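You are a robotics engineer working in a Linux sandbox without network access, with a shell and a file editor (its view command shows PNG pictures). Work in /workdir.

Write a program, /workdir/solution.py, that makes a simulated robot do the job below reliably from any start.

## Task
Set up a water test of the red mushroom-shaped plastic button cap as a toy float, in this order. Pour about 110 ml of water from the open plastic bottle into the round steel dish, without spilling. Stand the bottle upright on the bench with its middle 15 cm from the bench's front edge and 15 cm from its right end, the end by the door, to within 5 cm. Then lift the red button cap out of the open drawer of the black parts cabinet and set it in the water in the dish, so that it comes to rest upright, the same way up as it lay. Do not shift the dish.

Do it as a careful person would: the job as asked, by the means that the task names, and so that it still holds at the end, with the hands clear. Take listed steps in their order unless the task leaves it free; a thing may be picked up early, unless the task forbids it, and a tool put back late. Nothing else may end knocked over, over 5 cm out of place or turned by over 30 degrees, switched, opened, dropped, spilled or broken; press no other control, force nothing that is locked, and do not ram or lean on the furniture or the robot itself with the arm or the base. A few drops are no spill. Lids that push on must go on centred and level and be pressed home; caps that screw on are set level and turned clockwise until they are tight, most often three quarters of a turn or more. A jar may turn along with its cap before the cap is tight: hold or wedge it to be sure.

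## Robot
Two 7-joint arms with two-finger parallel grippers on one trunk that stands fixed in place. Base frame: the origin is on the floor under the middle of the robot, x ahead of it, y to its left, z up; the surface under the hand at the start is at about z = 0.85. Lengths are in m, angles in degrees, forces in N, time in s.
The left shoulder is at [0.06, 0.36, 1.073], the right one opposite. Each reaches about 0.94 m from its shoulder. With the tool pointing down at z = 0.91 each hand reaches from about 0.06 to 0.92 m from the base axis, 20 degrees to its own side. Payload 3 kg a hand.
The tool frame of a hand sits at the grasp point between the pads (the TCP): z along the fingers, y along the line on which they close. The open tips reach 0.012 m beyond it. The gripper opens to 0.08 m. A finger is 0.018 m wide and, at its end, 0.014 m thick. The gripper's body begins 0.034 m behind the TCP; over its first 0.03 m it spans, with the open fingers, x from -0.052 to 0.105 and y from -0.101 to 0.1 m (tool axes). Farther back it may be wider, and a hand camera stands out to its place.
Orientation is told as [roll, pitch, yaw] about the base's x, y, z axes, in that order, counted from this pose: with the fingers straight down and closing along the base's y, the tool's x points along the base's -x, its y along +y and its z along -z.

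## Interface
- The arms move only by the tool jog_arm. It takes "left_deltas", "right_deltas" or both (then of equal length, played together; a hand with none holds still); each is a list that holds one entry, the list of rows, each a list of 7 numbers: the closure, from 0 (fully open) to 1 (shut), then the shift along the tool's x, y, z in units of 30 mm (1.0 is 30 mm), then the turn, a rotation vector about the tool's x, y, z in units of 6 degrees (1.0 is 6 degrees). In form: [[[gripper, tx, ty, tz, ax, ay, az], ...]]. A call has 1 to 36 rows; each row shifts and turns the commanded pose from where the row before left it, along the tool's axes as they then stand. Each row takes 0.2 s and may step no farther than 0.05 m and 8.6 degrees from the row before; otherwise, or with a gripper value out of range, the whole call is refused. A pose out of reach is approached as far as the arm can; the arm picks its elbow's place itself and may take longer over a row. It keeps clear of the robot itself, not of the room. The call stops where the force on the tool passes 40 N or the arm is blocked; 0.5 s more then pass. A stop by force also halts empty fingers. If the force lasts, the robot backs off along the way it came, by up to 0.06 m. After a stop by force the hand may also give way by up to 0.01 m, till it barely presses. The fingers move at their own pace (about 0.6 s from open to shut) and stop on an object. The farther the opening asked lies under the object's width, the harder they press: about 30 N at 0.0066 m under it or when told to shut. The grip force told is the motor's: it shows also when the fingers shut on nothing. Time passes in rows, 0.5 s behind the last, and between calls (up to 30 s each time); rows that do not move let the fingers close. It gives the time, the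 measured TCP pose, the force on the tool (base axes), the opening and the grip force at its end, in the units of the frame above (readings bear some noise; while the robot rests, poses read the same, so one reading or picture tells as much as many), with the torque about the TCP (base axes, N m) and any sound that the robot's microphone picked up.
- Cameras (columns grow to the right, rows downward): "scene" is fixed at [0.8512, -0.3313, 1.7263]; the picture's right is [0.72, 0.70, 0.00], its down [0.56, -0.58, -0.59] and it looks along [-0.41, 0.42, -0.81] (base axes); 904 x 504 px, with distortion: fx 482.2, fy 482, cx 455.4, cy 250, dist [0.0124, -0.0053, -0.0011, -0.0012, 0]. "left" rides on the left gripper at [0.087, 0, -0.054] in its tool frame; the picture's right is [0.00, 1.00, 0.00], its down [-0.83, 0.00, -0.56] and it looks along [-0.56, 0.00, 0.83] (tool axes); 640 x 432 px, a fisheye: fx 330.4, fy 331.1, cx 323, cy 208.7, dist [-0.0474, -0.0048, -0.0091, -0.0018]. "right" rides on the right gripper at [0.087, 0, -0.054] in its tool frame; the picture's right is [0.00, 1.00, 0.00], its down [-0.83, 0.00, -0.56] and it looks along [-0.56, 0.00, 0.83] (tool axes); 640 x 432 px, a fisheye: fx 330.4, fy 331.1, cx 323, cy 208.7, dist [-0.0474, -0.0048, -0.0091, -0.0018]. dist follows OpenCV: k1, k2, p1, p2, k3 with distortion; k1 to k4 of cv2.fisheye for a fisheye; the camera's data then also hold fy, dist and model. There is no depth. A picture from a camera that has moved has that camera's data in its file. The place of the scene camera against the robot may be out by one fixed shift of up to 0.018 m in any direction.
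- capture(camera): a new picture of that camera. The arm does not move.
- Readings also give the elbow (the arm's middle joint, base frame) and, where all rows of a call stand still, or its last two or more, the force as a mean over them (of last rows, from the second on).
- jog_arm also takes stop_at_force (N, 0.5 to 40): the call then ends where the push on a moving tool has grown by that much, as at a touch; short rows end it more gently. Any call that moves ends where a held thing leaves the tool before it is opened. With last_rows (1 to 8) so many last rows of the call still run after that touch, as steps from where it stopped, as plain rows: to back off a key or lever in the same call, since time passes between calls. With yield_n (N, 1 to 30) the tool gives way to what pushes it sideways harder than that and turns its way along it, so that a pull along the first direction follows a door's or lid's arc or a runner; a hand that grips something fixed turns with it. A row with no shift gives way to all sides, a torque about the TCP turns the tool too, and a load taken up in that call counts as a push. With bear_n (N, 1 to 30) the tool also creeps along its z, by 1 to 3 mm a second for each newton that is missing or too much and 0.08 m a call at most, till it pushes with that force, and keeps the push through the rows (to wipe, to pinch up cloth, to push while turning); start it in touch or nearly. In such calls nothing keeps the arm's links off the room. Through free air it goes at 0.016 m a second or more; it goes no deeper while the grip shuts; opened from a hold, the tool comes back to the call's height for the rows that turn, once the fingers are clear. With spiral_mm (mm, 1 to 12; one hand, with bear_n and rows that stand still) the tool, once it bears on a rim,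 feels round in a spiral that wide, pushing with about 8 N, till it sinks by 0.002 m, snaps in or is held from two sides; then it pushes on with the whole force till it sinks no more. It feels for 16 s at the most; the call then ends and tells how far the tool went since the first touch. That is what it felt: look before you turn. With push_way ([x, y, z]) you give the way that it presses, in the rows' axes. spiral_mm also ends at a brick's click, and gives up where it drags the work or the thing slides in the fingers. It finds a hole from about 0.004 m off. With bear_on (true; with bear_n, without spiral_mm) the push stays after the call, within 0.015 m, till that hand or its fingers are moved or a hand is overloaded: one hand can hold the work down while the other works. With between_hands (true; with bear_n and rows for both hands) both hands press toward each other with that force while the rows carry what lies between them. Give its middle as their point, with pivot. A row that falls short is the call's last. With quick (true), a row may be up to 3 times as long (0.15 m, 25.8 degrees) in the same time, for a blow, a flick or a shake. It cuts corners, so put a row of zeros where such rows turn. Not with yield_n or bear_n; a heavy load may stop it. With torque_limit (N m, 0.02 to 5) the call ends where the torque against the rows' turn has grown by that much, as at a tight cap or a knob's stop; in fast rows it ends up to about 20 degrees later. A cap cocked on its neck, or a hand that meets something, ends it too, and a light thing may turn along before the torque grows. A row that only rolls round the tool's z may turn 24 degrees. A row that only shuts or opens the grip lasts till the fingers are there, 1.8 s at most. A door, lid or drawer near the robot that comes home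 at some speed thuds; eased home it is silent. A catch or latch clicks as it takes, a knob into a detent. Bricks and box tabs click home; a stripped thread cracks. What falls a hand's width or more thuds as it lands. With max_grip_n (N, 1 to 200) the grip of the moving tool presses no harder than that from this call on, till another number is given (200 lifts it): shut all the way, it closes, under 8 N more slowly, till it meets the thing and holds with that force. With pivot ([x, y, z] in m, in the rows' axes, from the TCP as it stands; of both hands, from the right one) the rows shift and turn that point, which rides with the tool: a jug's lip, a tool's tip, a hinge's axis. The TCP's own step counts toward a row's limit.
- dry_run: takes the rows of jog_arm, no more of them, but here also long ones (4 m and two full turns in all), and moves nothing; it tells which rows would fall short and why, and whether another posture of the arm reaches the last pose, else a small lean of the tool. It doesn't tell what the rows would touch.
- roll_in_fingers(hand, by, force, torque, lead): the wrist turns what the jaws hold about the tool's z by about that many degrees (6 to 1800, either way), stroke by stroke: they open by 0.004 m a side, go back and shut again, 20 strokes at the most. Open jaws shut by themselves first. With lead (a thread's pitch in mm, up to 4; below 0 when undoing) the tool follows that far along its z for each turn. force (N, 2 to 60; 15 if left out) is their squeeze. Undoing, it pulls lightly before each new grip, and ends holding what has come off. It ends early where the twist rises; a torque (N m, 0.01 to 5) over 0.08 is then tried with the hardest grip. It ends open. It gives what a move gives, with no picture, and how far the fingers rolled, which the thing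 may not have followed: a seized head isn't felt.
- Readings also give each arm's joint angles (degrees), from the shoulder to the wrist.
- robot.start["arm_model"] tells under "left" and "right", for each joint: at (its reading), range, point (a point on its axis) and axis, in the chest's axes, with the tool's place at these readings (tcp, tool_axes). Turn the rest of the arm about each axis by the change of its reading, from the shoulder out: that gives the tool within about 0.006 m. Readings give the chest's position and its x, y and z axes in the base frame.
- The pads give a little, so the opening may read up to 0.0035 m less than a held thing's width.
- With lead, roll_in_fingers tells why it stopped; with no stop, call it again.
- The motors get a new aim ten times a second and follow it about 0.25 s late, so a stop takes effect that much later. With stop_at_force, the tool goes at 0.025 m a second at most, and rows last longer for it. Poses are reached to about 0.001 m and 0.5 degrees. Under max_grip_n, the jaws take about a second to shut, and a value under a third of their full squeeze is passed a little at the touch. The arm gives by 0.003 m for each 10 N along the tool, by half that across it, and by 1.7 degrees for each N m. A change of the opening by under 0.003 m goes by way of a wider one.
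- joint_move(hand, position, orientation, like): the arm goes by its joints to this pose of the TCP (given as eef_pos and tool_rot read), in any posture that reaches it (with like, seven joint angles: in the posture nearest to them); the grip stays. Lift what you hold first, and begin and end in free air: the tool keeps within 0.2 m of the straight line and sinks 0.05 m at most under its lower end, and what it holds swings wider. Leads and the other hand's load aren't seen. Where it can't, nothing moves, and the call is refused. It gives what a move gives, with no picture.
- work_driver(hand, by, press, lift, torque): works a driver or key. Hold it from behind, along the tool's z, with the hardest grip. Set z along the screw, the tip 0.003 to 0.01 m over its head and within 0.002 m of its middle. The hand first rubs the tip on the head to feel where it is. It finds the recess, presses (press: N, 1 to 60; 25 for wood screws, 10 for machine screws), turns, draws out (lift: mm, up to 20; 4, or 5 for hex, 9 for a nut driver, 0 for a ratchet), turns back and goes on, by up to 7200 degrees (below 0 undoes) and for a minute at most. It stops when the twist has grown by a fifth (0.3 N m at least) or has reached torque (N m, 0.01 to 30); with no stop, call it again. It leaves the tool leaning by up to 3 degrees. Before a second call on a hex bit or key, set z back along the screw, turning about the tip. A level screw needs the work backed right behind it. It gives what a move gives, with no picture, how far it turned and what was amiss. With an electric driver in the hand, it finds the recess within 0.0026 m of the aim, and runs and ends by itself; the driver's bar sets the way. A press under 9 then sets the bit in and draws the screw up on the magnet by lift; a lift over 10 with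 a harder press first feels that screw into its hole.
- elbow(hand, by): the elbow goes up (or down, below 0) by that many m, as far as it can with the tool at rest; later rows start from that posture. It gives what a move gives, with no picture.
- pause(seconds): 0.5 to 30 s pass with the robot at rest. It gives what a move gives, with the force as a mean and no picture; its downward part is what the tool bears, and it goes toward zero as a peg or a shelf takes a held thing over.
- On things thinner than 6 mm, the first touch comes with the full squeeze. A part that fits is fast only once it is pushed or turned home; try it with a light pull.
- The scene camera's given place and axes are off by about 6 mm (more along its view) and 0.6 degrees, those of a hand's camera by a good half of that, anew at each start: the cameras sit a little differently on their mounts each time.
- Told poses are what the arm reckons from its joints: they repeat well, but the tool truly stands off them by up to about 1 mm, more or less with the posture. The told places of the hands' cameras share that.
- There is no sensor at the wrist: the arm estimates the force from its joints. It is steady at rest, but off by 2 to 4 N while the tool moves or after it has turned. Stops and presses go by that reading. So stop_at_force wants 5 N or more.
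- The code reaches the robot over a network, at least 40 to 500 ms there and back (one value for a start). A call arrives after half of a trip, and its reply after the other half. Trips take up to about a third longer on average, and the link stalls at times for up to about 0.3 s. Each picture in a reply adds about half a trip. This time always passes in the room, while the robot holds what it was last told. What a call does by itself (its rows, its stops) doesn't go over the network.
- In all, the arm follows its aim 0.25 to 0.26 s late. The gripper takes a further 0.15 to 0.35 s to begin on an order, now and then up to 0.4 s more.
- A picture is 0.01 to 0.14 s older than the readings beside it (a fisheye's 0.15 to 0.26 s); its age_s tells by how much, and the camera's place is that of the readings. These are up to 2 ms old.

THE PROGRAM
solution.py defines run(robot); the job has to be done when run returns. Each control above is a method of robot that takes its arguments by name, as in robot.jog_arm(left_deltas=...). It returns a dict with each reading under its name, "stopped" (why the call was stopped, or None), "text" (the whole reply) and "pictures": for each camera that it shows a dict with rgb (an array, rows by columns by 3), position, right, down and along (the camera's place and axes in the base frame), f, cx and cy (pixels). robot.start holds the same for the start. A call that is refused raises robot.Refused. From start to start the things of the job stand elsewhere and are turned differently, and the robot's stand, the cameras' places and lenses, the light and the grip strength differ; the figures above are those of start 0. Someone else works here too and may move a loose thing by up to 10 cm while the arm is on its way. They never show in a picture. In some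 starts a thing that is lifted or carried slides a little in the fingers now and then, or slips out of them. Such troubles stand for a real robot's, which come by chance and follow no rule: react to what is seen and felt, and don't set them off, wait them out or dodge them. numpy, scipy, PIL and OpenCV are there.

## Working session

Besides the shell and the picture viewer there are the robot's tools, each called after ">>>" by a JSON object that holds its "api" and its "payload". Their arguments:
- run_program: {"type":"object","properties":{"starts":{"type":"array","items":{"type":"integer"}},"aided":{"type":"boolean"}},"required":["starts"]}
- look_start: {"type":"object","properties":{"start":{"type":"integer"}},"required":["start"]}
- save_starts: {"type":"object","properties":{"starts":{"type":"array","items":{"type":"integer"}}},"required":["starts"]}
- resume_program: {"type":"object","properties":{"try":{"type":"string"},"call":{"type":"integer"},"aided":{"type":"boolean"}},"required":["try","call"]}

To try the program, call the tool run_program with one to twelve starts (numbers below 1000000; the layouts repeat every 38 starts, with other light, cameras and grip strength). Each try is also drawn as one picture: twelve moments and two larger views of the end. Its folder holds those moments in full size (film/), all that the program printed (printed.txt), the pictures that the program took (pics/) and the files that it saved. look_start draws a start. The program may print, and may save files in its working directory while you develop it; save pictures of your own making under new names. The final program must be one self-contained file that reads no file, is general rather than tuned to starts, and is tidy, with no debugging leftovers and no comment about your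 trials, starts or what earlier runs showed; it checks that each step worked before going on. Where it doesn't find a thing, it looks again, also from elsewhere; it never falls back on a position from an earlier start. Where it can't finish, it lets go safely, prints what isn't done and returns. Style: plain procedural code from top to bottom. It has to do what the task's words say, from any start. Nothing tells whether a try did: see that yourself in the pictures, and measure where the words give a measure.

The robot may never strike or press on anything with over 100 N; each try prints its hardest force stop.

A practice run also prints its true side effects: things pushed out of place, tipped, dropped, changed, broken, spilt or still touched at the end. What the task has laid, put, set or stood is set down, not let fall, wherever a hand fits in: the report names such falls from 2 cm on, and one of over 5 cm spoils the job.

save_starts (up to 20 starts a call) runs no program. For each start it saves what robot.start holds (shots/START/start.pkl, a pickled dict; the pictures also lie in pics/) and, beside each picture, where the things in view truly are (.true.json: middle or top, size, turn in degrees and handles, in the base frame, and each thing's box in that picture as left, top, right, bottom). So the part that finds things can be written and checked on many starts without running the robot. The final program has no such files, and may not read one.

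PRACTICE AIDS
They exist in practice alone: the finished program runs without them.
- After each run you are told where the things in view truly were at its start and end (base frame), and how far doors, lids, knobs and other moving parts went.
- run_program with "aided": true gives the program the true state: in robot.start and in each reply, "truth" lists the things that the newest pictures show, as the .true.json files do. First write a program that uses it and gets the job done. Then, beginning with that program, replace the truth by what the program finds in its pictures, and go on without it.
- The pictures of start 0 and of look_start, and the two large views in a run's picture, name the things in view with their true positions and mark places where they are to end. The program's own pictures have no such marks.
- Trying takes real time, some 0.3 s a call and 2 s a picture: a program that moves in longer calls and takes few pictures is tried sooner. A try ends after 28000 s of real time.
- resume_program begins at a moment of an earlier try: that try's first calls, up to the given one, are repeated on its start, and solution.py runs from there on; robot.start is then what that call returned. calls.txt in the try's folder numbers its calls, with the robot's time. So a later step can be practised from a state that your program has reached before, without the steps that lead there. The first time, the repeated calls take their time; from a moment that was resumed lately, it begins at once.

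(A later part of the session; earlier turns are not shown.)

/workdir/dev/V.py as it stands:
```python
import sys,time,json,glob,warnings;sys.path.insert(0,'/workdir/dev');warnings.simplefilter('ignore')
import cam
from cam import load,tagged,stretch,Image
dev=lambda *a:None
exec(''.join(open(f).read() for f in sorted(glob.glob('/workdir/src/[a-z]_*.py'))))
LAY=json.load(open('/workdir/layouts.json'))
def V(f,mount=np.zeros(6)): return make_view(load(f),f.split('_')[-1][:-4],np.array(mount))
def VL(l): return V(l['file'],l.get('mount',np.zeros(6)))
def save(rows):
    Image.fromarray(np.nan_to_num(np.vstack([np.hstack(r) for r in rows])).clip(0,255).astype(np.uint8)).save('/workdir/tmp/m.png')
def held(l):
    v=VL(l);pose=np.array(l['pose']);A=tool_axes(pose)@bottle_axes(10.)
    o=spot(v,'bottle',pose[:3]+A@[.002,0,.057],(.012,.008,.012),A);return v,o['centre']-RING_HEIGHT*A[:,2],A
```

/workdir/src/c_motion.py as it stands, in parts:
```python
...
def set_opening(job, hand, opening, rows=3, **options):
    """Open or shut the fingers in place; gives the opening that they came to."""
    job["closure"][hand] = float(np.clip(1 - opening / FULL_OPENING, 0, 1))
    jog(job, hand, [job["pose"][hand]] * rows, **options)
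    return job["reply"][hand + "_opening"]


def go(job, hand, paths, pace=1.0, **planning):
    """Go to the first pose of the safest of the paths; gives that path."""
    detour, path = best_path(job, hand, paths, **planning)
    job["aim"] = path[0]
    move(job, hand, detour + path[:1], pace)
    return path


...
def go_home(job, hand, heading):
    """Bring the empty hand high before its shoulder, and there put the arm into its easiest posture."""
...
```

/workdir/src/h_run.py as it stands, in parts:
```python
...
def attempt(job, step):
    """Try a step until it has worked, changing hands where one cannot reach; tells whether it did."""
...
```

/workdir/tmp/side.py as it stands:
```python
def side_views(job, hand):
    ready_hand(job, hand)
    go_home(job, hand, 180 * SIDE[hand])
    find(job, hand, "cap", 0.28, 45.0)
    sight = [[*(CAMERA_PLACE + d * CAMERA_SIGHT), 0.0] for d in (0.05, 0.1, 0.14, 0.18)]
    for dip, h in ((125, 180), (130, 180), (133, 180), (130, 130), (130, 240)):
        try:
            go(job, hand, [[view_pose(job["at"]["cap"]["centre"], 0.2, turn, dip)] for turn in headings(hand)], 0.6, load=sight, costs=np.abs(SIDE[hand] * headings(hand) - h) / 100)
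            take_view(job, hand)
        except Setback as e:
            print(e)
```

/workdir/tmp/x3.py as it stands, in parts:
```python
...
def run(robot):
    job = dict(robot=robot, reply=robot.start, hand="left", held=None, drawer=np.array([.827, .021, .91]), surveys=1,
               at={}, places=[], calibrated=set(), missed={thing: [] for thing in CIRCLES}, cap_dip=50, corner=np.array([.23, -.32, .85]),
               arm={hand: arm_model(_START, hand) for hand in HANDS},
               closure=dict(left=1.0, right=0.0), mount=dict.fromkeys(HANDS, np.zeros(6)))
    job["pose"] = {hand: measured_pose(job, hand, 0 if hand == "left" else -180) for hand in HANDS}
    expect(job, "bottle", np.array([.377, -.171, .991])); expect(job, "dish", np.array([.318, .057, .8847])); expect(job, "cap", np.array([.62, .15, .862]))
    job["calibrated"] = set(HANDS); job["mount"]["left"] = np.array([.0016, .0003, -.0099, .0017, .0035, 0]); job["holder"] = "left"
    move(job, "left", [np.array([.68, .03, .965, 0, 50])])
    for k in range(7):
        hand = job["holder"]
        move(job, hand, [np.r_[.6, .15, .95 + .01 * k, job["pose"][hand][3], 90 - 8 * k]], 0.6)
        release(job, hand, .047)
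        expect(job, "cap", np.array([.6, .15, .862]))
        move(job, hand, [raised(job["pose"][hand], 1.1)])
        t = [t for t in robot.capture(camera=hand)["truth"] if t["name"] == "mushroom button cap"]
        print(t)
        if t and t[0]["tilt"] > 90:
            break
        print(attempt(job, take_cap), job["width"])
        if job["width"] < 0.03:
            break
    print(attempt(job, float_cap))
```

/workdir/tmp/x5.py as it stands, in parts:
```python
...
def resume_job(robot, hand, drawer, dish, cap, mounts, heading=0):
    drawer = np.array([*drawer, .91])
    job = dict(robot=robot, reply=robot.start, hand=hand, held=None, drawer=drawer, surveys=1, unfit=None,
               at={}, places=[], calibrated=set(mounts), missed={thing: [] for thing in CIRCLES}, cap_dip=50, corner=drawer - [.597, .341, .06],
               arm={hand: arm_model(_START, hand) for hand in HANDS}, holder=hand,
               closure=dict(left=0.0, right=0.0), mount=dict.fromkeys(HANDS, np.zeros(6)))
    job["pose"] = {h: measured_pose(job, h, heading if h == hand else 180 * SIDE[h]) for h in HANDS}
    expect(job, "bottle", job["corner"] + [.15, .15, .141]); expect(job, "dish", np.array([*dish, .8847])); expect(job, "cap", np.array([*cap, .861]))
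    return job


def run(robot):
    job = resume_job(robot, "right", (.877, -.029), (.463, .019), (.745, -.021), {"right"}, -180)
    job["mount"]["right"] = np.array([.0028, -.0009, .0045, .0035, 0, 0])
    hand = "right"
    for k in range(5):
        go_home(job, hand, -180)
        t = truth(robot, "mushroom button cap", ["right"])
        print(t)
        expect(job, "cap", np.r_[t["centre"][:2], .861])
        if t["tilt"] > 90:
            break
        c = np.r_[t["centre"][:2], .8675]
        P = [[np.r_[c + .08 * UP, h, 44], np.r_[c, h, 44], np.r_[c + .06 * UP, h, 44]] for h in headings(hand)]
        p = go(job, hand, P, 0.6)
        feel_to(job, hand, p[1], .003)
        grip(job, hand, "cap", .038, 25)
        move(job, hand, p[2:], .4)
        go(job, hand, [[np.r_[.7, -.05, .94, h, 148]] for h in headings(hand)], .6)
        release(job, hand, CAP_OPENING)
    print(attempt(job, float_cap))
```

```bash
cd /workdir && cat src/f_bottle.py; head -40 dev/fake.py
```

```text
# ---------------------------------------------------------------- the bottle

def bottle_axes(upright):
    """The axes of the held bottle in those of the tool, from the dip at which it is upright."""
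    return tool_axes(np.array([0.0, 0.0, 0.0, 0.0, upright])).T


def bottle_point(job, ahead, height):
    """A point of the held bottle in tool axes."""
    return job["ring"] + bottle_axes(job["upright"]) @ [ahead, 0.0, height - RING_HEIGHT]


def bottle_balls(job):
    return [[*bottle_point(job, 0.0, height), BOTTLE_RADIUS] for height in (0.025, 0.06, 0.1, 0.135)]


def standing_poses(job, place, heading):
    """The hand round the bottle that stands at a place, then drawn back from it, then high above."""
    around = pose_with(bottle_point(job, 0.0, 0.0), on_bench(place), heading, job["upright"])
    back = shifted(around, -0.055 * compass(heading))
    return [around, back, raised(back, SAFE_Z)]


def take_bottle(job):
    hand = choose_hand(job, "right")
    job["upright"] = GRASP_DIP
    job["ring"] = bottle_axes(GRASP_DIP)[:, 2] * (RING_HEIGHT - GRASP_HEIGHT) + [0.0, 0.0, GRASP_DEPTH]
    go_home(job, hand, 130.0 * SIDE[hand])
    find(job, hand, "bottle", 0.2, 50.0)
    paths = [standing_poses(job, job["at"]["bottle"]["centre"], turn)[::-1] for turn in headings(hand)]
    costs = ((SIDE[hand] * headings(hand) - 90) / 300) ** 2
    heading = go(job, hand, paths, ignore={"bottle": [-2, -1]}, costs=costs)[0][3]
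    for span, height in ((0.13, 0.04), (0.03, 0.0)):
        off = look(job, hand, "bottle", span)
        if off is None or off > 0.012:
            raise Setback("the bottle was not seen where it stood")
        around, back, _ = standing_poses(job, job["at"]["bottle"]["centre"], heading)
        move(job, hand, [shifted(back, height * UP)], 0.6)
    if not feel_to(job, hand, around, 0.003):
        raise Setback("the hand met something on its way round the bottle")
    grip(job, hand, "bottle", 2 * BOTTLE_RADIUS, 35)
    move(job, hand, [shifted(around, BOTTLE_LIFT * UP)], 0.3)


def see_held_bottle(job):
    """Note how the bottle now sits in the fingers; gives the picture, its foot and its axes."""
    view = take_view(job, job["holder"])
    tcp, tool = measured(job, job["holder"])
    ring = dict(share=0.0)
    for span, turned in ((0.012, 0.0), (0.035, 0.0), (0.035, 14.0), (0.035, 28.0), (0.035, -14.0)):
        outline = spot(view, "bottle", tcp + tool @ job["ring"] - 0.5 * span * UP, (span, 0.008, span),
                       tool @ bottle_axes(job["upright"] + turned), sway=10.0)
        if outline and outline["share"] > ring["share"]:
            ring = dict(outline, turned=turned - outline["pitch"])
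        if ring["share"] > 0.85:
            break
    if ring["share"] < 0.6:
        raise Setback("the bottle was not seen in the fingers")
    job["upright"] += ring["turned"]
    job["ring"], axes = (ring["centre"] - tcp) @ tool, tool @ bottle_axes(job["upright"])
    dev("  ring", (job["ring"] @ bottle_axes(job["upright"]) * 1000).round(1), round(ring["turned"], 1), round(job["upright"], 1))  # DEV
    return view, ring["centre"] - RING_HEIGHT * axes[:, 2], axes


def bottle_tilt(job):
    return job["pose"][job["holder"]][4] - job["upright"]


def put_bottle(job, place):
    """Stand the held bottle at a place, and see that it stands there."""
    hand = job["holder"]
    paths = [standing_poses(job, place, turn) for turn in headings(hand)]
    lift = np.clip(apart(job["pose"][hand], place), 0.025, BOTTLE_LIFT)
    paths = [[shifted(path[0], lift * UP), *path] for path in paths]
    heading = go(job, hand, paths, 0.6, load=bottle_balls(job))[0][3]
    see_held_bottle(job)
    around = standing_poses(job, place, heading)[0]
    move(job, hand, [shifted(around, 0.02 * UP)], 0.4)
    for force in (5, 7):
        try_move(job, hand, [shifted(around, -0.006 * UP)], 0.07, stop_at_force=force)
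        if job["pose"][hand][2] < around[2] + 0.004:
            break
    expect(job, "bottle", on_bench(place) + RING_HEIGHT * UP)
    release(job, hand, FULL_OPENING)
    move(job, hand, standing_poses(job, place, heading)[1:], 0.5)
    off = look(job, hand, "bottle")
    if off is None or off > 0.02:
        raise Setback("the bottle does not stand where it was set down")


def check_grip(job):
    """See the held bottle; if it has slid far in the fingers, stand it down for a new grip."""
    sight = see_held_bottle(job)
    beyond_pads, _, ring_over_pads = job["ring"] @ bottle_axes(job["upright"])
    if beyond_pads > 0.008 or ring_over_pads < 0.045 or not -6 < job["upright"] - GRASP_DIP < 12:
        put_bottle(job, job["at"]["bottle"]["centre"])
        raise Setback("the bottle slid in the fingers and needs a new grip")
    return sight


def measure_water(job):
    """The ml in the held, upright bottle; where its waterline is faint, look from other places too."""
    amounts, scores = np.arange(*job["water"], 1.5), []
    here = job["pose"][job["holder"]]
    for rise, turn, lean in ((0.0, 0.0, 1.2), (0.01, 0.0, 1.2), (0.03, -15.0, 2.0), (0.05, 15.0, 3.0)):
        move(job, job["holder"], [np.r_[here[:3] + rise * UP, here[3] + turn, job["upright"]]], 0.4)
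        job["robot"].pause(seconds=1.5)
        sight = check_grip(job)
        if abs(bottle_tilt(job)) > lean:
            continue
        scores.append(waterline(*sight, amounts))
        score = ndimage.gaussian_filter1d(np.mean(scores, axis=0), 1.0)
        amount = amounts[np.argmax(score)]
        dev("WATER", amount, round(score.max(), 2), round(score[np.abs(amounts - amount) > 20].max(), 2))  # DEV
        if score.max() > 0.59 - 0.09 * len(scores):
            return amount
    raise Setback("the water in the bottle was not seen")


def tilt_for(kept):
    return np.interp(kept, KEPT_ML, KEPT_AT_TILT)


def pouring_pose(job, heading, tilt, aside=0.0):
    """The hand with the bottle's lip over the dish, as low as the bottle's foot allows."""
    foot_drop = BOTTLE_HEIGHT * np.cos(np.radians(tilt)) + (BOTTLE_RADIUS - MOUTH_RADIUS) * np.sin(np.radians(tilt))
    height = max(DISH_HEIGHT + 0.033, foot_drop + np.interp(tilt, [0, 40, 70], [BOTTLE_LIFT, 0.06, 0.033]))
    lip = on_bench(job["at"]["dish"]["centre"]) - 0.012 * compass(heading) + aside * compass(heading + 90)
    return pose_with(bottle_point(job, MOUTH_RADIUS, BOTTLE_HEIGHT), lip + height * UP, heading, job["upright"] + tilt)


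def bring_to_dish(job):
    """Carry the bottle beside the dish and lean it, to see where that stands; gives the upright pose there."""
    hand = job["holder"]
    paths = [[pouring_pose(job, turn, tilt, aside * (tilt < DRY_TILT)) for tilt in (0, 40, DRY_TILT, 78, 92, DRY_TILT, 0)]
             for turn in headings(hand) for aside in (-0.1, 0.1)]
    costs = [0.3 * apart(path[0], job["pose"][hand]) for path in paths]
    beside, leaning = go(job, hand, paths, 0.6, load=bottle_balls(job), ignore={"dish": [-4, -3, -2]}, costs=costs)[:2]
    move(job, hand, [leaning], 0.5)
    off = look(job, hand, "dish")
    if off is None or off > 0.015:
        move(job, hand, [beside], 0.5)
        if off is None:
            put_bottle(job, job["at"]["bottle"]["centre"])
            find(job, hand, "dish", 0.3, 56.0)
        raise Setback("the dish was not seen where it stood")
    return beside


def tip_bottle(job, first, last):
    """Tip the bottle slowly from the first tilt to the last, let it run out, and right it; gives the greatest dip.

    How a tipped bottle sits in the fingers shows less exactly; in doubt it is tipped too little.
    """
    def tip(tilts):
        stopped = jog(job, hand, [pouring_pose(job, beside[3], tilt) for tilt in tilts])
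        if stopped:
            raise Setback(f"the arm was stopped while pouring ({stopped})")

    hand, upright = job["holder"], job["upright"]
    beside = bring_to_dish(job)
    try:
        move(job, hand, [pouring_pose(job, beside[3], DRY_TILT)], 0.25)
        see_held_bottle(job)
        job["upright"] -= np.clip(job["upright"] - upright, -0.5, 2.0)
        tip(eased(bottle_tilt(job), first, 14))
        tip(np.linspace(first, last, 30))
        tip([last] * 36)
        dev("TILT", last, bottle_tilt(job))  # DEV
        return job["pose"][hand][4]
    finally:
        if job["held"]:
            if bottle_tilt(job) > DRY_TILT + 3:
                tip(eased(bottle_tilt(job), DRY_TILT, 14))
            move(job, hand, [beside], 0.5)


def pour_water(job):
    """Pour most of what is lacking, see in the bottle how much that was, and so on."""
    if not job["held"]:
        take_bottle(job)
    water = measure_water(job)
    to_keep = job.setdefault("full", water) - POUR_ML
    extra = 0.0
    for _ in range(ATTEMPTS):
        lacking = water - to_keep
        if lacking < 6:
            print(f"Poured {job['full'] - water:.0f} ml.")
            return
        aim, upright = to_keep + (0.3 * lacking if lacking > 50 else 0.0), job["upright"]
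        job["water"] = (max(aim - 50, 30.0), water + 10)
        dip = tip_bottle(job, tilt_for(water) + extra - 3, tilt_for(aim) + extra)
        water = measure_water(job)
        if abs(job["upright"] - upright) < 1.2:
            extra += np.clip(0.8 * (dip - job["upright"] - extra - tilt_for(water)), -2.0, 1.5)
    raise Setback(f"only {job['full'] - water:.0f} ml came out")


def stand_bottle(job):
    if not job["held"]:
        take_bottle(job)
        check_grip(job)
    goal = job["corner"] + [GOAL_FROM_EDGES, GOAL_FROM_EDGES, 0.0]
    from_dish = goal - on_bench(job["at"]["dish"]["centre"])
    put_bottle(job, goal + unit(from_dish) * np.clip(0.11 - np.linalg.norm(from_dish), 0.0, 0.035))
import sys,pickle,copy
exec(open('/workdir/dev/V.py').read())
np.set_printoptions(precision=3,suppress=True,linewidth=200)
class Fake:
    class Refused(Exception): pass
    def __init__(s,n):
        s.start=pickle.load(open(f'/workdir/shots/{n}/start.pkl','rb'));s.start.pop('pictures',None)
        s.arm={h:arm_model(s.start,h) for h in HANDS};s.r=dict(s.start,stopped=None);s.t=0
        s.q={h:np.array(s.start[h+'_joint angles'],float)[None] for h in HANDS}
    def ik(s,h,tcp,axes):
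        global tool_axes
        old=tool_axes;tool_axes=lambda p:axes[None]
        s.q[h],m,f=step_joints(s.arm[h],s.q[h],np.r_[tcp,0,0][None]);tool_axes=old
    def rep(s,h):
        tcp,tool,_,_=forward(s.arm[h],s.q[h]);s.r=dict(s.r)
        s.r[h+'_eef_pos']=tcp[0];s.r[h+'_tool_rot']=Rotation.from_matrix(tool[0]@np.diag([-1.,1,-1])).as_euler('xyz',degrees=True);s.r[h+'_joint angles']=s.q[h][0]
        return s.r
    def jog_arm(s,**k):
        h='left' if 'left_deltas' in k else 'right';rows=np.array(k[h+'_deltas'][0])
        if not(len(rows)<=36 and np.linalg.norm(rows[:,1:4],axis=1).max()*.03<=.05 and np.linalg.norm(rows[:,4:],axis=1).max()*6<=8.6): raise s.Refused('refused')
        tcp,axes,_,_=forward(s.arm[h],s.q[h]);tcp,axes=tcp[0],axes[0]
        fr=[];f=sys._getframe(1)
        while f: fr.append(f.f_code.co_name);f=f.f_back
        who=[n for n in fr if n not in('jog','try_move','move','go','feel_to','tip','set_opening','reach')][0]
        for r in rows:
            tcp=tcp+axes@r[1:4]*.03;axes=axes@Rotation.from_rotvec(r[4:]*6,degrees=True).as_matrix();s.ik(h,tcp,axes);s.t+=.2
            ig=[t for t,d in(('bottle',.075),('dish',.13)) if t in JOB['at'] and apart(tcp,JOB['at'][t]['centre'])<d and who in('take_bottle','put_bottle','grip','release','tip_bottle','lower_cap','take_from_bench','back_off')]
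            if JOB['drawer'] is not None and apart(tcp,JOB['drawer'])<.14 and who in('take_from_drawer','grip'): ig+=['drawer','cabinet']
            c=clearance(JOB,h,s.q[h],np.reshape(bottle_balls(JOB) if JOB['held']=='bottle' else (),(-1,4)),ig)[0]
            sl=np.minimum(s.q[h]-s.arm[h]['range'][:,0],s.arm[h]['range'][:,1]-s.q[h])[0]
            if c<ST['c'][0]: ST['c']=(round(c,3),who)
            if sl.min()<ST['sl'][0]: ST['sl']=(round(sl.min()),int(sl.argmin())+1,who)
        s.r=dict(s.r);s.t+=.9
        s.r[h+'_opening']=max(.08*(1-rows[-1,0]),s.width(h,tcp))
        return s.rep(h)
    def width(s,h,tcp):
        if JOB['held'] and JOB['holder']==h: return JOB['width']
        if JOB['held']: return .037
        return .056 if JOB['pose'][h][4]<25 else .037
    def joint_move(s,hand,position,orientation,like):
```

```bash
cd /workdir && sed -i 's/surveys=1, unfit=None,/surveys=1, unfit=None, aim=np.zeros(5), failed_aims=[],/' tmp/x5.py tmp/base.py && ./mk tmp/x5.py && ls runs | tail -20
```

```text
1270 solution.py
021_start67
022_start67
023_start41
023_start53
023_start56
023_start64
023_start67
023_start72
024_start39
024_start44
024_start61
024_start62
024_start65
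024_start66
024_start69
024_start70
024_start71
024_start73
024_start74
024_start75
```

>>> {"api": "resume_program", "payload": {"try": "020_start67", "call": 137, "aided": true}}

```text
start 67: the program crashed; ended at 384 s after 7 calls; force stops 0; side effects: none; picture: runs/025_start67/film.png
truly, at the start (base frame, m): distilled water bottle middle [0.596, -0.006, 0.929], turned -105.0 degrees; parts dish middle [0.463, 0.019, 0.867], turned -113.0 degrees; bench front strip top [0.41, 0.6, 0.85], turned -90.0 degrees; mushroom button cap middle [0.877, -0.029, 0.907], turned -90.0 degrees; lid middle [0.6, -0.23, 0.858], turned -90.0 degrees; sweep button middle [0.587, 0.508, 0.883], slid to -0.0 (shut 0.0, open 0.003); battery pack middle [0.641, 0.512, 0.896], turned -90.0 degrees; servo tester switch middle [0.587, 0.544, 0.882], turned to -12.0 degrees (shut -12.0, open 12.0)
truly, at the end (base frame, m): distilled water bottle middle [0.425, -0.224, 0.929], turned -106.0 degrees; parts dish middle [0.463, 0.019, 0.867], turned -113.0 degrees; bench front strip top [0.41, 0.6, 0.85], turned -90.0 degrees; mushroom button cap middle [0.695, -0.128, 0.859], turned -86.0 degrees; lid middle [0.6, -0.23, 0.858], turned -90.0 degrees; project box middle [0.876, -0.034, 0.886], turned -90.0 degrees; bottom-row far-right drawer middle [0.903, -0.029, 0.889], slid to 0.1157 (shut 0.0, open 0.118); small motor middle [0.933, -0.043, 0.881], turned -10.0 degrees; small perfboard middle [0.981, -0.054, 0.957], turned -89.0 degrees; narrow perfboard middle [0.98, -0.015, 0.962], turned -90.0 degrees; battery box middle [0.974, -0.021, 1.013], turned -91.0 degrees; relay middle [0.96, -0.07, 1.11], turned -90.0 degrees; second-lowest-row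 far-right drawer middle [1.018, -0.029, 0.95], slid to 0.0 (shut 0.0, open 0.118); control knob middle [0.98, 0.068, 0.956], turned -90.0 degrees; link box middle [0.976, 0.071, 0.882], turned -95.0 degrees; third-lowest-row far-right drawer middle [1.018, -0.029, 1.011], slid to 0.0 (shut 0.0, open 0.118)
truly, parts that move: sweep button slides from 0 (shut) to 3 (open) mm: -0 at the start, -0 to -0 on the way, -0 at the end; servo tester switch turns from -12 (shut) to 12 (open) degrees: -12 at the start, -12 to -12 on the way, -12 at the end; alcohol dispenser dish slides from 0 (shut) to 7 (open) mm: -0 at the start, -0 to -0 on the way, -0 at the end; servo angle dial turns from -90 (shut) to 90 (open) degrees: -0 at the start, -0 to -0 on the way, -0 at the end; bottom-row far-right drawer slides from 0 (shut) to 118 (open) mm: 115.7 at the start, 115.7 to 115.7 on the way, 115.7 at the end; second-lowest-row far-right drawer slides from 0 (shut) to 118 (open) mm: 0 at the start, 0 to 0 on the way, 0 at the end; third-lowest-row far-right drawer slides from 0 (shut) to 118 (open) mm: 0 at the start, 0 to 0 on the way, 0 at the end
{'name': 'mushroom button cap', 'centre': [0.695, -0.128, 0.859], 'size': [0.038, 0.038, 0.019], 'yaw': -83.0, 'tilt': 0, 'foot_top_z': [0.85, 0.869]}
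Traceback (most recent call last):
  File "solution.py", line 1267, in run
    move(job, hand, p[2:], .4)
    ~~~~^^^^^^^^^^^^^^^^^^^^^^
  File "solution.py", line 370, in move
    stopped = try_move(job, hand, path, pace, **options)
  File "solution.py", line 363, in try_move
    stopped = poses and jog(job, hand, poses, **options)
                        ~~~^^^^^^^^^^^^^^^^^^^^^^^^^^^^^
  File "solution.py", line 340, in jog
    raise Setback(f"the {lost} slipped out of the fingers")
<run_path>.Setback: the cap slipped out of the fingers
```

```bash
cd /workdir && python3 - <<'E'
s=open('tmp/x5.py').read()
i=s.index("        p = go(job, hand, P, 0.6)")
j=s.index("    print(attempt(job, float_cap))")
body=s[i:j]
body="        try:\n"+"".join("    "+l+"\n" for l in body.rstrip("\n").split("\n"))+"        except Setback as e:\n            print('harness', e); set_opening(job, hand, .08)\n"
s=s[:i]+body+s[j:]
s=s.replace("range(5):\n        go_home(job, hand, -180)","range(7):\n        go_home(job, hand, -180)")
open('tmp/x5.py','w').write(s)
E
tail -30 tmp/x5.py; ./mk tmp/x5.py
```

```text
               arm={hand: arm_model(_START, hand) for hand in HANDS}, holder=hand,
               closure=dict(left=0.0, right=0.0), mount=dict.fromkeys(HANDS, np.zeros(6)))
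    job["pose"] = {h: measured_pose(job, h, heading if h == hand else 180 * SIDE[h]) for h in HANDS}
    expect(job, "bottle", job["corner"] + [.15, .15, .141]); expect(job, "dish", np.array([*dish, .8847])); expect(job, "cap", np.array([*cap, .861]))
    return job


def run(robot):
    job = resume_job(robot, "right", (.877, -.029), (.463, .019), (.745, -.021), {"right"}, -180)
    job["mount"]["right"] = np.array([.0028, -.0009, .0045, .0035, 0, 0])
    hand = "right"
    for k in range(7):
        go_home(job, hand, -180)
        t = truth(robot, "mushroom button cap", ["right"])
        print(t)
        expect(job, "cap", np.r_[t["centre"][:2], .861])
        if t["tilt"] > 90:
            break
        c = np.r_[t["centre"][:2], .8675]
        P = [[np.r_[c + .08 * UP, h, 44], np.r_[c, h, 44], np.r_[c + .06 * UP, h, 44]] for h in headings(hand)]
        try:
            p = go(job, hand, P, 0.6)
            feel_to(job, hand, p[1], .003)
            grip(job, hand, "cap", .038, 25)
            move(job, hand, p[2:], .4)
            go(job, hand, [[np.r_[.7, -.05, .94, h, 148]] for h in headings(hand)], .6)
            release(job, hand, CAP_OPENING)
        except Setback as e:
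            print('harness', e); set_opening(job, hand, .08)
    print(attempt(job, float_cap))
1273 solution.py
```

>>> {"api": "resume_program", "payload": {"try": "020_start67", "call": 137, "aided": true}}

```text
start 67: the program ran to its end; ended at 547 s after 60 calls; force stops 0; side effects: button red was dropped, not set down; mushroom button cap was let fall 18 cm into its place; picture: runs/026_start67/film.png
truly, at the start (base frame, m): distilled water bottle middle [0.596, -0.006, 0.929], turned -105.0 degrees; parts dish middle [0.463, 0.019, 0.867], turned -113.0 degrees; bench front strip top [0.41, 0.6, 0.85], turned -90.0 degrees; mushroom button cap middle [0.877, -0.029, 0.907], turned -90.0 degrees; lid middle [0.6, -0.23, 0.858], turned -90.0 degrees; sweep button middle [0.587, 0.508, 0.883], slid to -0.0 (shut 0.0, open 0.003); battery pack middle [0.641, 0.512, 0.896], turned -90.0 degrees; servo tester switch middle [0.587, 0.544, 0.882], turned to -12.0 degrees (shut -12.0, open 12.0)
truly, at the end (base frame, m): distilled water bottle middle [0.425, -0.224, 0.929], turned -106.0 degrees; parts dish middle [0.463, 0.019, 0.867], turned -113.0 degrees; bench front strip top [0.41, 0.6, 0.85], turned -90.0 degrees; mushroom button cap middle [0.455, -0.004, 0.868], turned 115.0 degrees; lid middle [0.6, -0.23, 0.858], turned -90.0 degrees; jumper wire middle [0.556, 0.628, 0.852], turned 50.0 degrees; servo angle dial middle [0.591, 0.588, 0.889], turned to -0.0 degrees (shut -90.0, open 90.0); jumper wire middle [0.578, 0.752, 0.852], turned -55.0 degrees
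truly, parts that move: sweep button slides from 0 (shut) to 3 (open) mm: -0 at the start, -0 to -0 on the way, -0 at the end; servo tester switch turns from -12 (shut) to 12 (open) degrees: -12 at the start, -12 to -12 on the way, -12 at the end; alcohol dispenser dish slides from 0 (shut) to 7 (open) mm: -0 at the start, -0 to -0 on the way, -0 at the end; servo angle dial turns from -90 (shut) to 90 (open) degrees: -0 at the start, -0 to -0 on the way, -0 at the end; bottom-row far-right drawer slides from 0 (shut) to 118 (open) mm: 115.7 at the start, 115.7 to 115.7 on the way, 115.7 at the end; second-lowest-row far-right drawer slides from 0 (shut) to 118 (open) mm: 0 at the start, 0 to 0 on the way, 0 at the end; third-lowest-row far-right drawer slides from 0 (shut) to 118 (open) mm: 0 at the start, 0 to 0 on the way, 0 at the end; caps drawer slides from 0 (shut) to 118 (open) mm: 0 at the start, 0 to 0 on the way, 0 at the end
{'name': 'mushroom button cap', 'centre': [0.695, -0.128, 0.859], 'size': [0.038, 0.038, 0.019], 'yaw': -83.0, 'tilt': 0, 'foot_top_z': [0.85, 0.869]}
{'name': 'mushroom button cap', 'centre': [0.648, -0.04, 0.859], 'size': [0.038, 0.038, 0.019], 'yaw': -159.0, 'tilt': 180, 'foot_top_z': [0.85, 0.869]}
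Setback: the cap slipped out of the fingers.
True
```

```bash
cd /workdir && ./lg runs/026_start67 | cut -c1-260 | tail -90; cat tmp/fake1.txt | tail -5; tail -5 tmp/fake2.txt
```

```text
 jog r 366.9 4 [0.58 -0.2 1.181 -180.1 90.1 ] err [-0.4 -0.1 0.8 -0.1 0.1] q [18 -4 -1 106 0 77 17] F [-1.0,-0.8,-0.7] o 0.0796 0.1 
 jog r 367.8 1 [0.58 -0.2 1.18 -180.1 90. ] err [-0.1 0.2 -0.3 -0.1 0. ] q [18 -4 -1 107 0 77 17] F [-1.6,-1.1,0.0] o 0.0796 0.0 
 plan right 0.28 0 [0.695 -0.128 0.928 -240. 44. ]
 jog r 375.2 25 [0.695 -0.128 0.948 -239.672 44.1 ] err [0.2 0.1 0.4 0.3 0.1] q [8 40 1 81 42 82 54] F [-5.4,-2.7,-0.2] o 0.0796 0.0 
 jog r 379.4 10 [0.694 -0.128 0.867 -240.244 44. ] err [-0.6 0.3 -0.2 -0.2 -0. ] q [8 47 2 82 43 76 49] F [0.6,-0.3,0.1] o 0.0796 0.0 
 jog r 381.6 8 [0.694 -0.128 0.867 -240.111 43.699] err [0. -0.1 0.1 0.1 -0.3] q [8 47 2 81 43 76 50] F [-0.5,0.3,0.1] o 0.0368 20.9 
 jog r 383.7 7 [0.695 -0.127 0.928 -240.172 44. ] err [0.4 0.8 0.2 -0.2 -0. ] q [8 42 2 82 42 80 53] F [1.5,-0.1,-2.0] o 0.0367 25.1 
 plan right 0.35 0 [0.7 -0.05 0.94 -180. 148. ]
 jog r 390.3 20 [0.698 -0.089 0.934 -210.11 95.9 ] err [-0.1 0. 0.3 -0. -0.1] q [32 32 -10 95 0 50 54] F [3.4,0.6,-0.3] o 0.0367 25.0 
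 jog r 394.9 20 [0.7 -0.05 0.939 -179.815 148.1 ] err [-0.3 -0.3 -0.8 0.2 0.1] q [83 59 -70 115 -39 -18 95] F [5.5,2.9,1.4] o 0.0367 24.2 
 jog r 396.8 5 [0.7 -0.05 0.939 -179.815 148.2 ] err [0.4 0. -0.1 0. 0.1] q [83 60 -70 115 -38 -18 95] F [4.7,3.8,-0.1] o 0.0467 0.1 
 jog r 401.3 19 [0.579 -0.198 1.18 -179.9 90. ] err [-1.1 2.1 0.2 -0.1 0. ] q [71 -6 -51 106 -5 77 21] F [4.2,2.9,-0.7] o 0.0467 0.2 
 jog r 403.7 1 [0.58 -0.2 1.18 -179.9 90.1 ] err [-0.5 0.5 -0.1 0.1 0.1] q [23 -4 -6 107 0 77 17] F [4.8,2.4,0.1] o 0.0467 0.0 
 jog r 405.4 4 [0.581 -0.2 1.18 -179.9 90. ] err [0.8 -0.4 0.2 -0. 0. ] q [23 -3 -6 106 -1 77 17] F [4.4,1.4,2.2] o 0.0467 0.1 
 jog r 410.5 1 [0.58 -0.2 1.18 -0. 89.8 ] err [0.1 0.2 -0.2 -0. -0.2] q [25 -4 -8 107 -1 77 -162] F [9.2,2.0,-2.2] o 0.0467 0.1 
 jog r 411.8 3 [0.58 -0.2 1.18 -0.1 89.8 ] err [0. 0. -0.1 -0.1 0. ] q [25 -4 -8 107 -1 77 -162] F [9.9,3.0,-2.3] o 0.0467 0.0 
 plan right 1.0 0 [0.572 -0.04 1.036 -0. 45. ]
 jog r 414.8 10 [0.571 -0.04 1.037 0.088 45. ] err [-1. -0.4 0.5 0.1 -0. ] q [27 3 6 130 -72 24 -86] F [8.3,1.9,-0.4] o 0.0467 0.0 
PIC1 r look<find {b: [5,4,0],d: [0,0,0],c: [0,0,-1,180]}
 spot cap 1.0 ((0.99),([0.6527,-0.0392,0.849 ]))
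 spot cap 1.0 ((1.0),([0.6525,-0.0392,0.8501]))
 look cap [0.6485 -0.0364 0.861 ] off 0.0025 mount [0. -0. -0.1 0. -0. 0. ]
 plan right 1.0 0 [0.707 -0.106 0.93 -50. 130. ]
 jog r 422.9 32 [0.707 -0.106 0.929 -50. 130.5 ] err [-0.3 0.4 -1.1 -0. 0.5] q [-2 49 21 71 20 81 -122] F [8.3,5.6,-2.4] o 0.0467 0.1 
PIC2 r lies_upturned<take_from_bench {b: [5,4,0],d: [0,0,0],c: [0,4,-1,180]}
SLOPE 0.19514466272351147
 plan right 1.0 0 [0.649 -0.036 0.865 -50. 90. ]
 jog r 427.0 14 [0.649 -0.036 0.94 -49.9 89.8 ] err [0.1 0.1 -0.3 0.1 -0.2] q [19 30 11 97 -7 54 -97] F [9.6,3.9,-2.3] o 0.0467 0.0 
PIC3 r look<take_from_bench {b: [5,4,0],d: [0,0,0],c: [0,4,-1,180]}
 spot cap 1.0 ((0.86),([0.6537,-0.0402,0.8672]))
 spot cap 1.0 ((0.82),([0.6535,-0.0399,0.8666]))
 look cap [0.6497 -0.0389 0.8603] off 0.0025 mount [1.9 -0.4 0.3 0.1 0.1 0. ]
 jog r 429.3 6 [0.65 -0.039 0.89 -49.9 89.9 ] err [0.2 -0.2 -0.1 0.1 -0.1] q [19 34 11 98 -8 49 -97] F [6.7,5.0,-0.6] o 0.0467 0.1 
 jog r 431.1 4 [0.649 -0.038 0.865 -50.301 90.2 ] err [-0.3 0.4 0.2 -0.3 0.2] q [21 36 9 99 -7 46 -97] F [1.9,0.2,-1.0] o 0.0467 0.0 
 jog r 433.3 8 [0.649 -0.038 0.865 -50.3 90. ] err [-0.1 0.1 0. 0. -0.2] q [21 36 9 99 -7 46 -97] F [-0.2,-0.9,-2.1] o 0.0367 22.0 
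 jog r 435.6 8 [0.65 -0.039 0.92 -49.8 90. ] err [0.5 -0.4 0.2 0.2 0. ] q [20 31 10 98 -6 52 -98] F [0.5,-0.2,-1.9] o 0.0367 21.4 
 plan right 1.0 2 [0.52 0.06 1.14 -270. 0. ]
 jog r 440.3 19 [0.45 -0.12 1.14 -49.799 90.3 ] err [-0.4 -0.1 0.1 0. 0.3] q [18 -18 12 128 4 71 -102] F [0.6,0.7,-3.0] o 0.0365 25.0 
 jog r 447.4 32 [0.45 -0.12 1.14 -134.876 44.998] err [-0.1 -0.3 -0.4 0. -0. ] q [13 13 26 93 -11 120 -6] F [-1.5,-4.1,-0.9] o 0.0363 24.0 
 jog r 454.5 32 [0.451 -0.12 1.141 -220.2 -0. ] err [0.7 -0.4 0.6 -0.2 -0. ] q [0 13 7 113 60 122 46] F [-7.6,-4.5,-2.8] o 0.0363 24.5 
 jog r 458.6 17 [0.52 0.061 1.14 -269.8 -0.195] err [-0.3 0.8 -0.4 0.2 -0.2] q [12 4 17 126 108 68 46] F [-6.9,-3.8,-3.5] o 0.0363 24.7 
 jog r 462.2 1 [0.52 0.062 1.14 -269.8 -0.195] err [0. 0. 0. 0. 0.] q [12 4 16 126 109 68 -44] F [-2.5,-0.2,-2.5] o 0.0363 23.7 
 jog l 463.5 3 [0.298 0.699 1.198 209.999 90.2 ] err [-0.1 0. 0.1 0. 0. ] q [-19 -31 -28 126 -14 82 -12] F [-0.5,-1.2,-0.4] o 0.0601 0.0 
 plan left 0.26 0 [0.52 0.07 1.14 270. 0. ]
 jog l 468.6 22 [0.519 0.13 1.135 269.8 0.596] err [-0.6 0.5 -4.6 -0.2 0.6] q [1 -5 2 137 92 87 48] F [-2.4,-2.7,0.3] o 0.0601 0.0 
 jog l 471.9 8 [0.521 0.07 1.14 270.2 -0.204] err [0.6 -0.2 0.1 0.2 -0.2] q [6 -4 6 136 98 82 48] F [0.6,-0.6,-0.2] o 0.0601 0.1 
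PIC4 l turn_cap_over<float_cap {b: [5,4,0],d: [0,0,0],c: [132,-103,-282,90]}
 jog l 474.5 8 [0.52 0.069 1.14 270.1 -0.289] err [-0.9 -0.4 0.1 -0.1 -0.1] q [6 -4 6 136 98 82 47] F [-2.3,-1.8,-0.7] o 0.0367 23.1 
 jog r 478.7 1 [0.519 0.061 1.14 -269.8 -0.195] err [0. 0. 0. 0. 0.] q [12 4 16 126 109 68 -44] F [-3.0,1.7,-3.5] o 0.08 0.0 
 jog r 482.4 1 [0.52 -0.018 1.14 -269.8 -0.195] err [0. 0. 0. 0. 0.] q [8 -1 11 133 103 76 -43] F [-4.5,0.2,-3.0] o 0.08 0.0 
 jog r 486.1 1 [0.52 -0.018 1.14 -269.8 -0.195] err [0. 0. 0. 0. 0.] q [8 -1 11 133 103 76 48] F [-7.7,-4.9,-1.5] o 0.08 0.0 
 jog r 491.3 23 [0.58 -0.2 1.179 -220.1 90.1 ] err [-0.1 -0.2 -0.9 -0.1 0.1] q [7 -4 10 107 1 76 57] F [-5.1,-3.7,1.4] o 0.08 0.1 
 jog r 493.1 1 [0.58 -0.2 1.18 -179.7 90.1 ] err [0.3 -0.1 -0.1 0.3 0.1] q [8 -4 9 107 0 77 16] F [-2.4,-0.9,0.1] o 0.08 0.0 
 jog r 498.0 21 [0.297 -0.698 1.199 -210.101 89.9 ] err [-3.2 1.6 -0.9 -0.1 -0.1] q [-19 -31 -29 126 -14 82 -12] F [-4.3,-4.0,-0.1] o 0.08 0.1 
PIC5 l turn_cap_over<float_cap {b: [5,4,0],d: [0,0,0],c: [130,-102,-283,90]}
 jog l 503.5 23 [0.581 0.2 1.18 220.1 90.1 ] err [0.9 0.3 0.2 0.1 0.1] q [8 -3 9 106 0 77 57] F [1.3,2.1,-1.8] o 0.0367 23.0 
 jog l 506.7 1 [0.58 0.199 1.18 120.3 89.9 ] err [0.3 -0.8 -0.2 0.3 -0.1] q [10 -3 7 106 0 77 -43] F [3.1,2.0,-0.4] o 0.0367 22.9 
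 plan left 1.0 0 [0.484 -0.017 1.061 120. 56. ]
 jog l 509.5 10 [0.483 -0.015 1.061 119.588 55.9 ] err [-1.1 1.6 -0.2 -0.4 -0.1] q [30 27 19 82 -15 106 -10] F [2.3,0.6,1.3] o 0.036 24.0 
PIC6 l look<find {b: [5,4,0],d: [0,0,0],c: [171,-29,-192,34]}
 spot dish 0.7 ((0.83),([0.4658,0.024 ,0.886 ]))
 spot dish 0.7 ((0.83),([0.4658,0.024 ,0.886 ]))
 look dish [0.4658 0.0241 0.8847] off 0.0059 mount [-0. -0. 1.5 0. -0. -0. ]
 plan left 1.0 0 [0.424 0.024 1.061 0. 56. ]
 jog l 512.0 24 [0.48 -0.013 1.061 112.456 55.9 ] err [55.5 -37.1 -0.6 112.5 -0.1] q [30 25 20 85 -18 104 -16] F [2.7,1.3,1.1] o 0.0183 0.0 @ 5 (left hand): the held thing left the tool
SETBACK the cap slipped out of the fingers
 jog l 513.7 5 [0.48 -0.013 1.061 112.4 55.9 ] err [0.4 -0.1 0.2 -0.1 0. ] q [30 25 20 85 -18 104 -16] F [2.6,2.1,1.8] o 0.0473 0.0 
 jog l 515.8 7 [0.479 -0.013 1.1 112.4 56. ] err [-0.4 -0.4 -0.5 -0.1 0.1] q [31 24 20 81 -18 109 -17] F [0.4,0.0,0.6] o 0.0473 0.0 
 jog l 517.6 3 [0.479 -0.013 1.1 112.4 55.9 ] err [0. 0. 0.4 0. -0.1] q [31 24 20 81 -18 109 -17] F [0.4,0.2,0.3] o 0.08 0.1 
 jog l 520.7 12 [0.58 0.2 1.18 112.4 90. ] err [-0.5 0.2 0.2 -0. 0. ] q [9 -4 8 106 0 77 -51] F [3.5,1.1,0.8] o 0.08 0.1 
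 jog l 523.1 1 [0.58 0.2 1.18 180.2 90. ] err [-0.5 -0.1 0.1 0.2 0. ] q [7 -4 10 107 0 77 17] F [3.0,2.8,-0.1] o 0.08 0.1 
 jog l 528.0 21 [0.302 0.701 1.199 209.8 90.1 ] err [1.9 0.9 -1.1 -0.2 0.1] q [-19 -30 -28 126 -14 82 -12] F [0.7,1.7,-1.2] o 0.08 0.1 
 jog r 533.3 23 [0.58 -0.2 1.179 -210.2 89.9 ] err [0.2 -0.4 -1. -0.1 -0.1] q [1 -4 16 107 1 77 46] F [-4.8,-4.5,0.8] o 0.08 0.1 
 jog r 539.0 1 [0.581 -0.2 1.18 -0. 90.1 ] err [0.6 0.2 -0.3 -0. 0.1] q [7 -3 10 106 1 77 -164] F [1.5,0.6,-3.1] o 0.08 0.0 
 jog r 540.3 3 [0.58 -0.2 1.18 0. 90. ] err [-0.7 0.1 0.2 0. -0.1] q [7 -4 10 106 1 77 -163] F [2.6,-0.4,-1.2] o 0.056 0.1 
 plan right 1.0 0 [0.442 0.053 1.036 -60. 45. ]
 jog r 544.6 16 [0.441 0.052 1.035 -59.758 44.9 ] err [-0.3 -1.2 -0.8 0.2 -0.1] q [27 21 38 103 -48 93 -42] F [0.6,-1.7,0.0] o 0.0471 0.1 
PIC7 r look<find {b: [5,4,0],d: [3,5,0],c: [25,-9,-10]}
 spot cap 1.0 ((1.0),([0.4557,-0.0063,0.8446]))
 spot cap 1.0 ((1.0),([0.4557,-0.0061,0.8458]))
 look cap [0.4554 -0.0033 0.8685] off 0.0257 mount [1.9 -0.4 -0. 0.1 0.1 0. ]
 jog r 546.7 4 [0.442 0.052 1.1 -59.971 44.8 ] err [0.2 0. -0.1 -0.2 -0.1] q [27 17 38 98 -46 99 -48] F [1.2,-2.1,-0.5] o 0.0471 0.0 
(30, 'none', 0) 193 (0.013, 'take_from_drawer') (19.0, 2, 'take_from_drawer') (0.22, 'take_from_drawer') [] 0
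76 runs, mean time 208.46052631578948
(34, 'flip', 0) 337 (0.002, 'screw') (18.0, 4, 'find') (0.31, 'turn_cap_over') ['Setback: the left arm has no safe way to go.'] 1
(35, 'flip', 0) 331 (0.002, 'screw') (24.0, 7, 'find') (0.31, 'turn_cap_over') ['Setback: the left arm has no safe way to go.'] 1
(36, 'flip', 0) 276 (0.002, 'screw') (17.0, 4, 'lower_cap') (0.31, 'turn_cap_over') [] 0
(37, 'flip', 0) 285 (0.002, 'screw') (12.0, 4, 'lower_cap') (0.31, 'turn_cap_over') [] 0
38 runs, mean time 303.8157894736842
```

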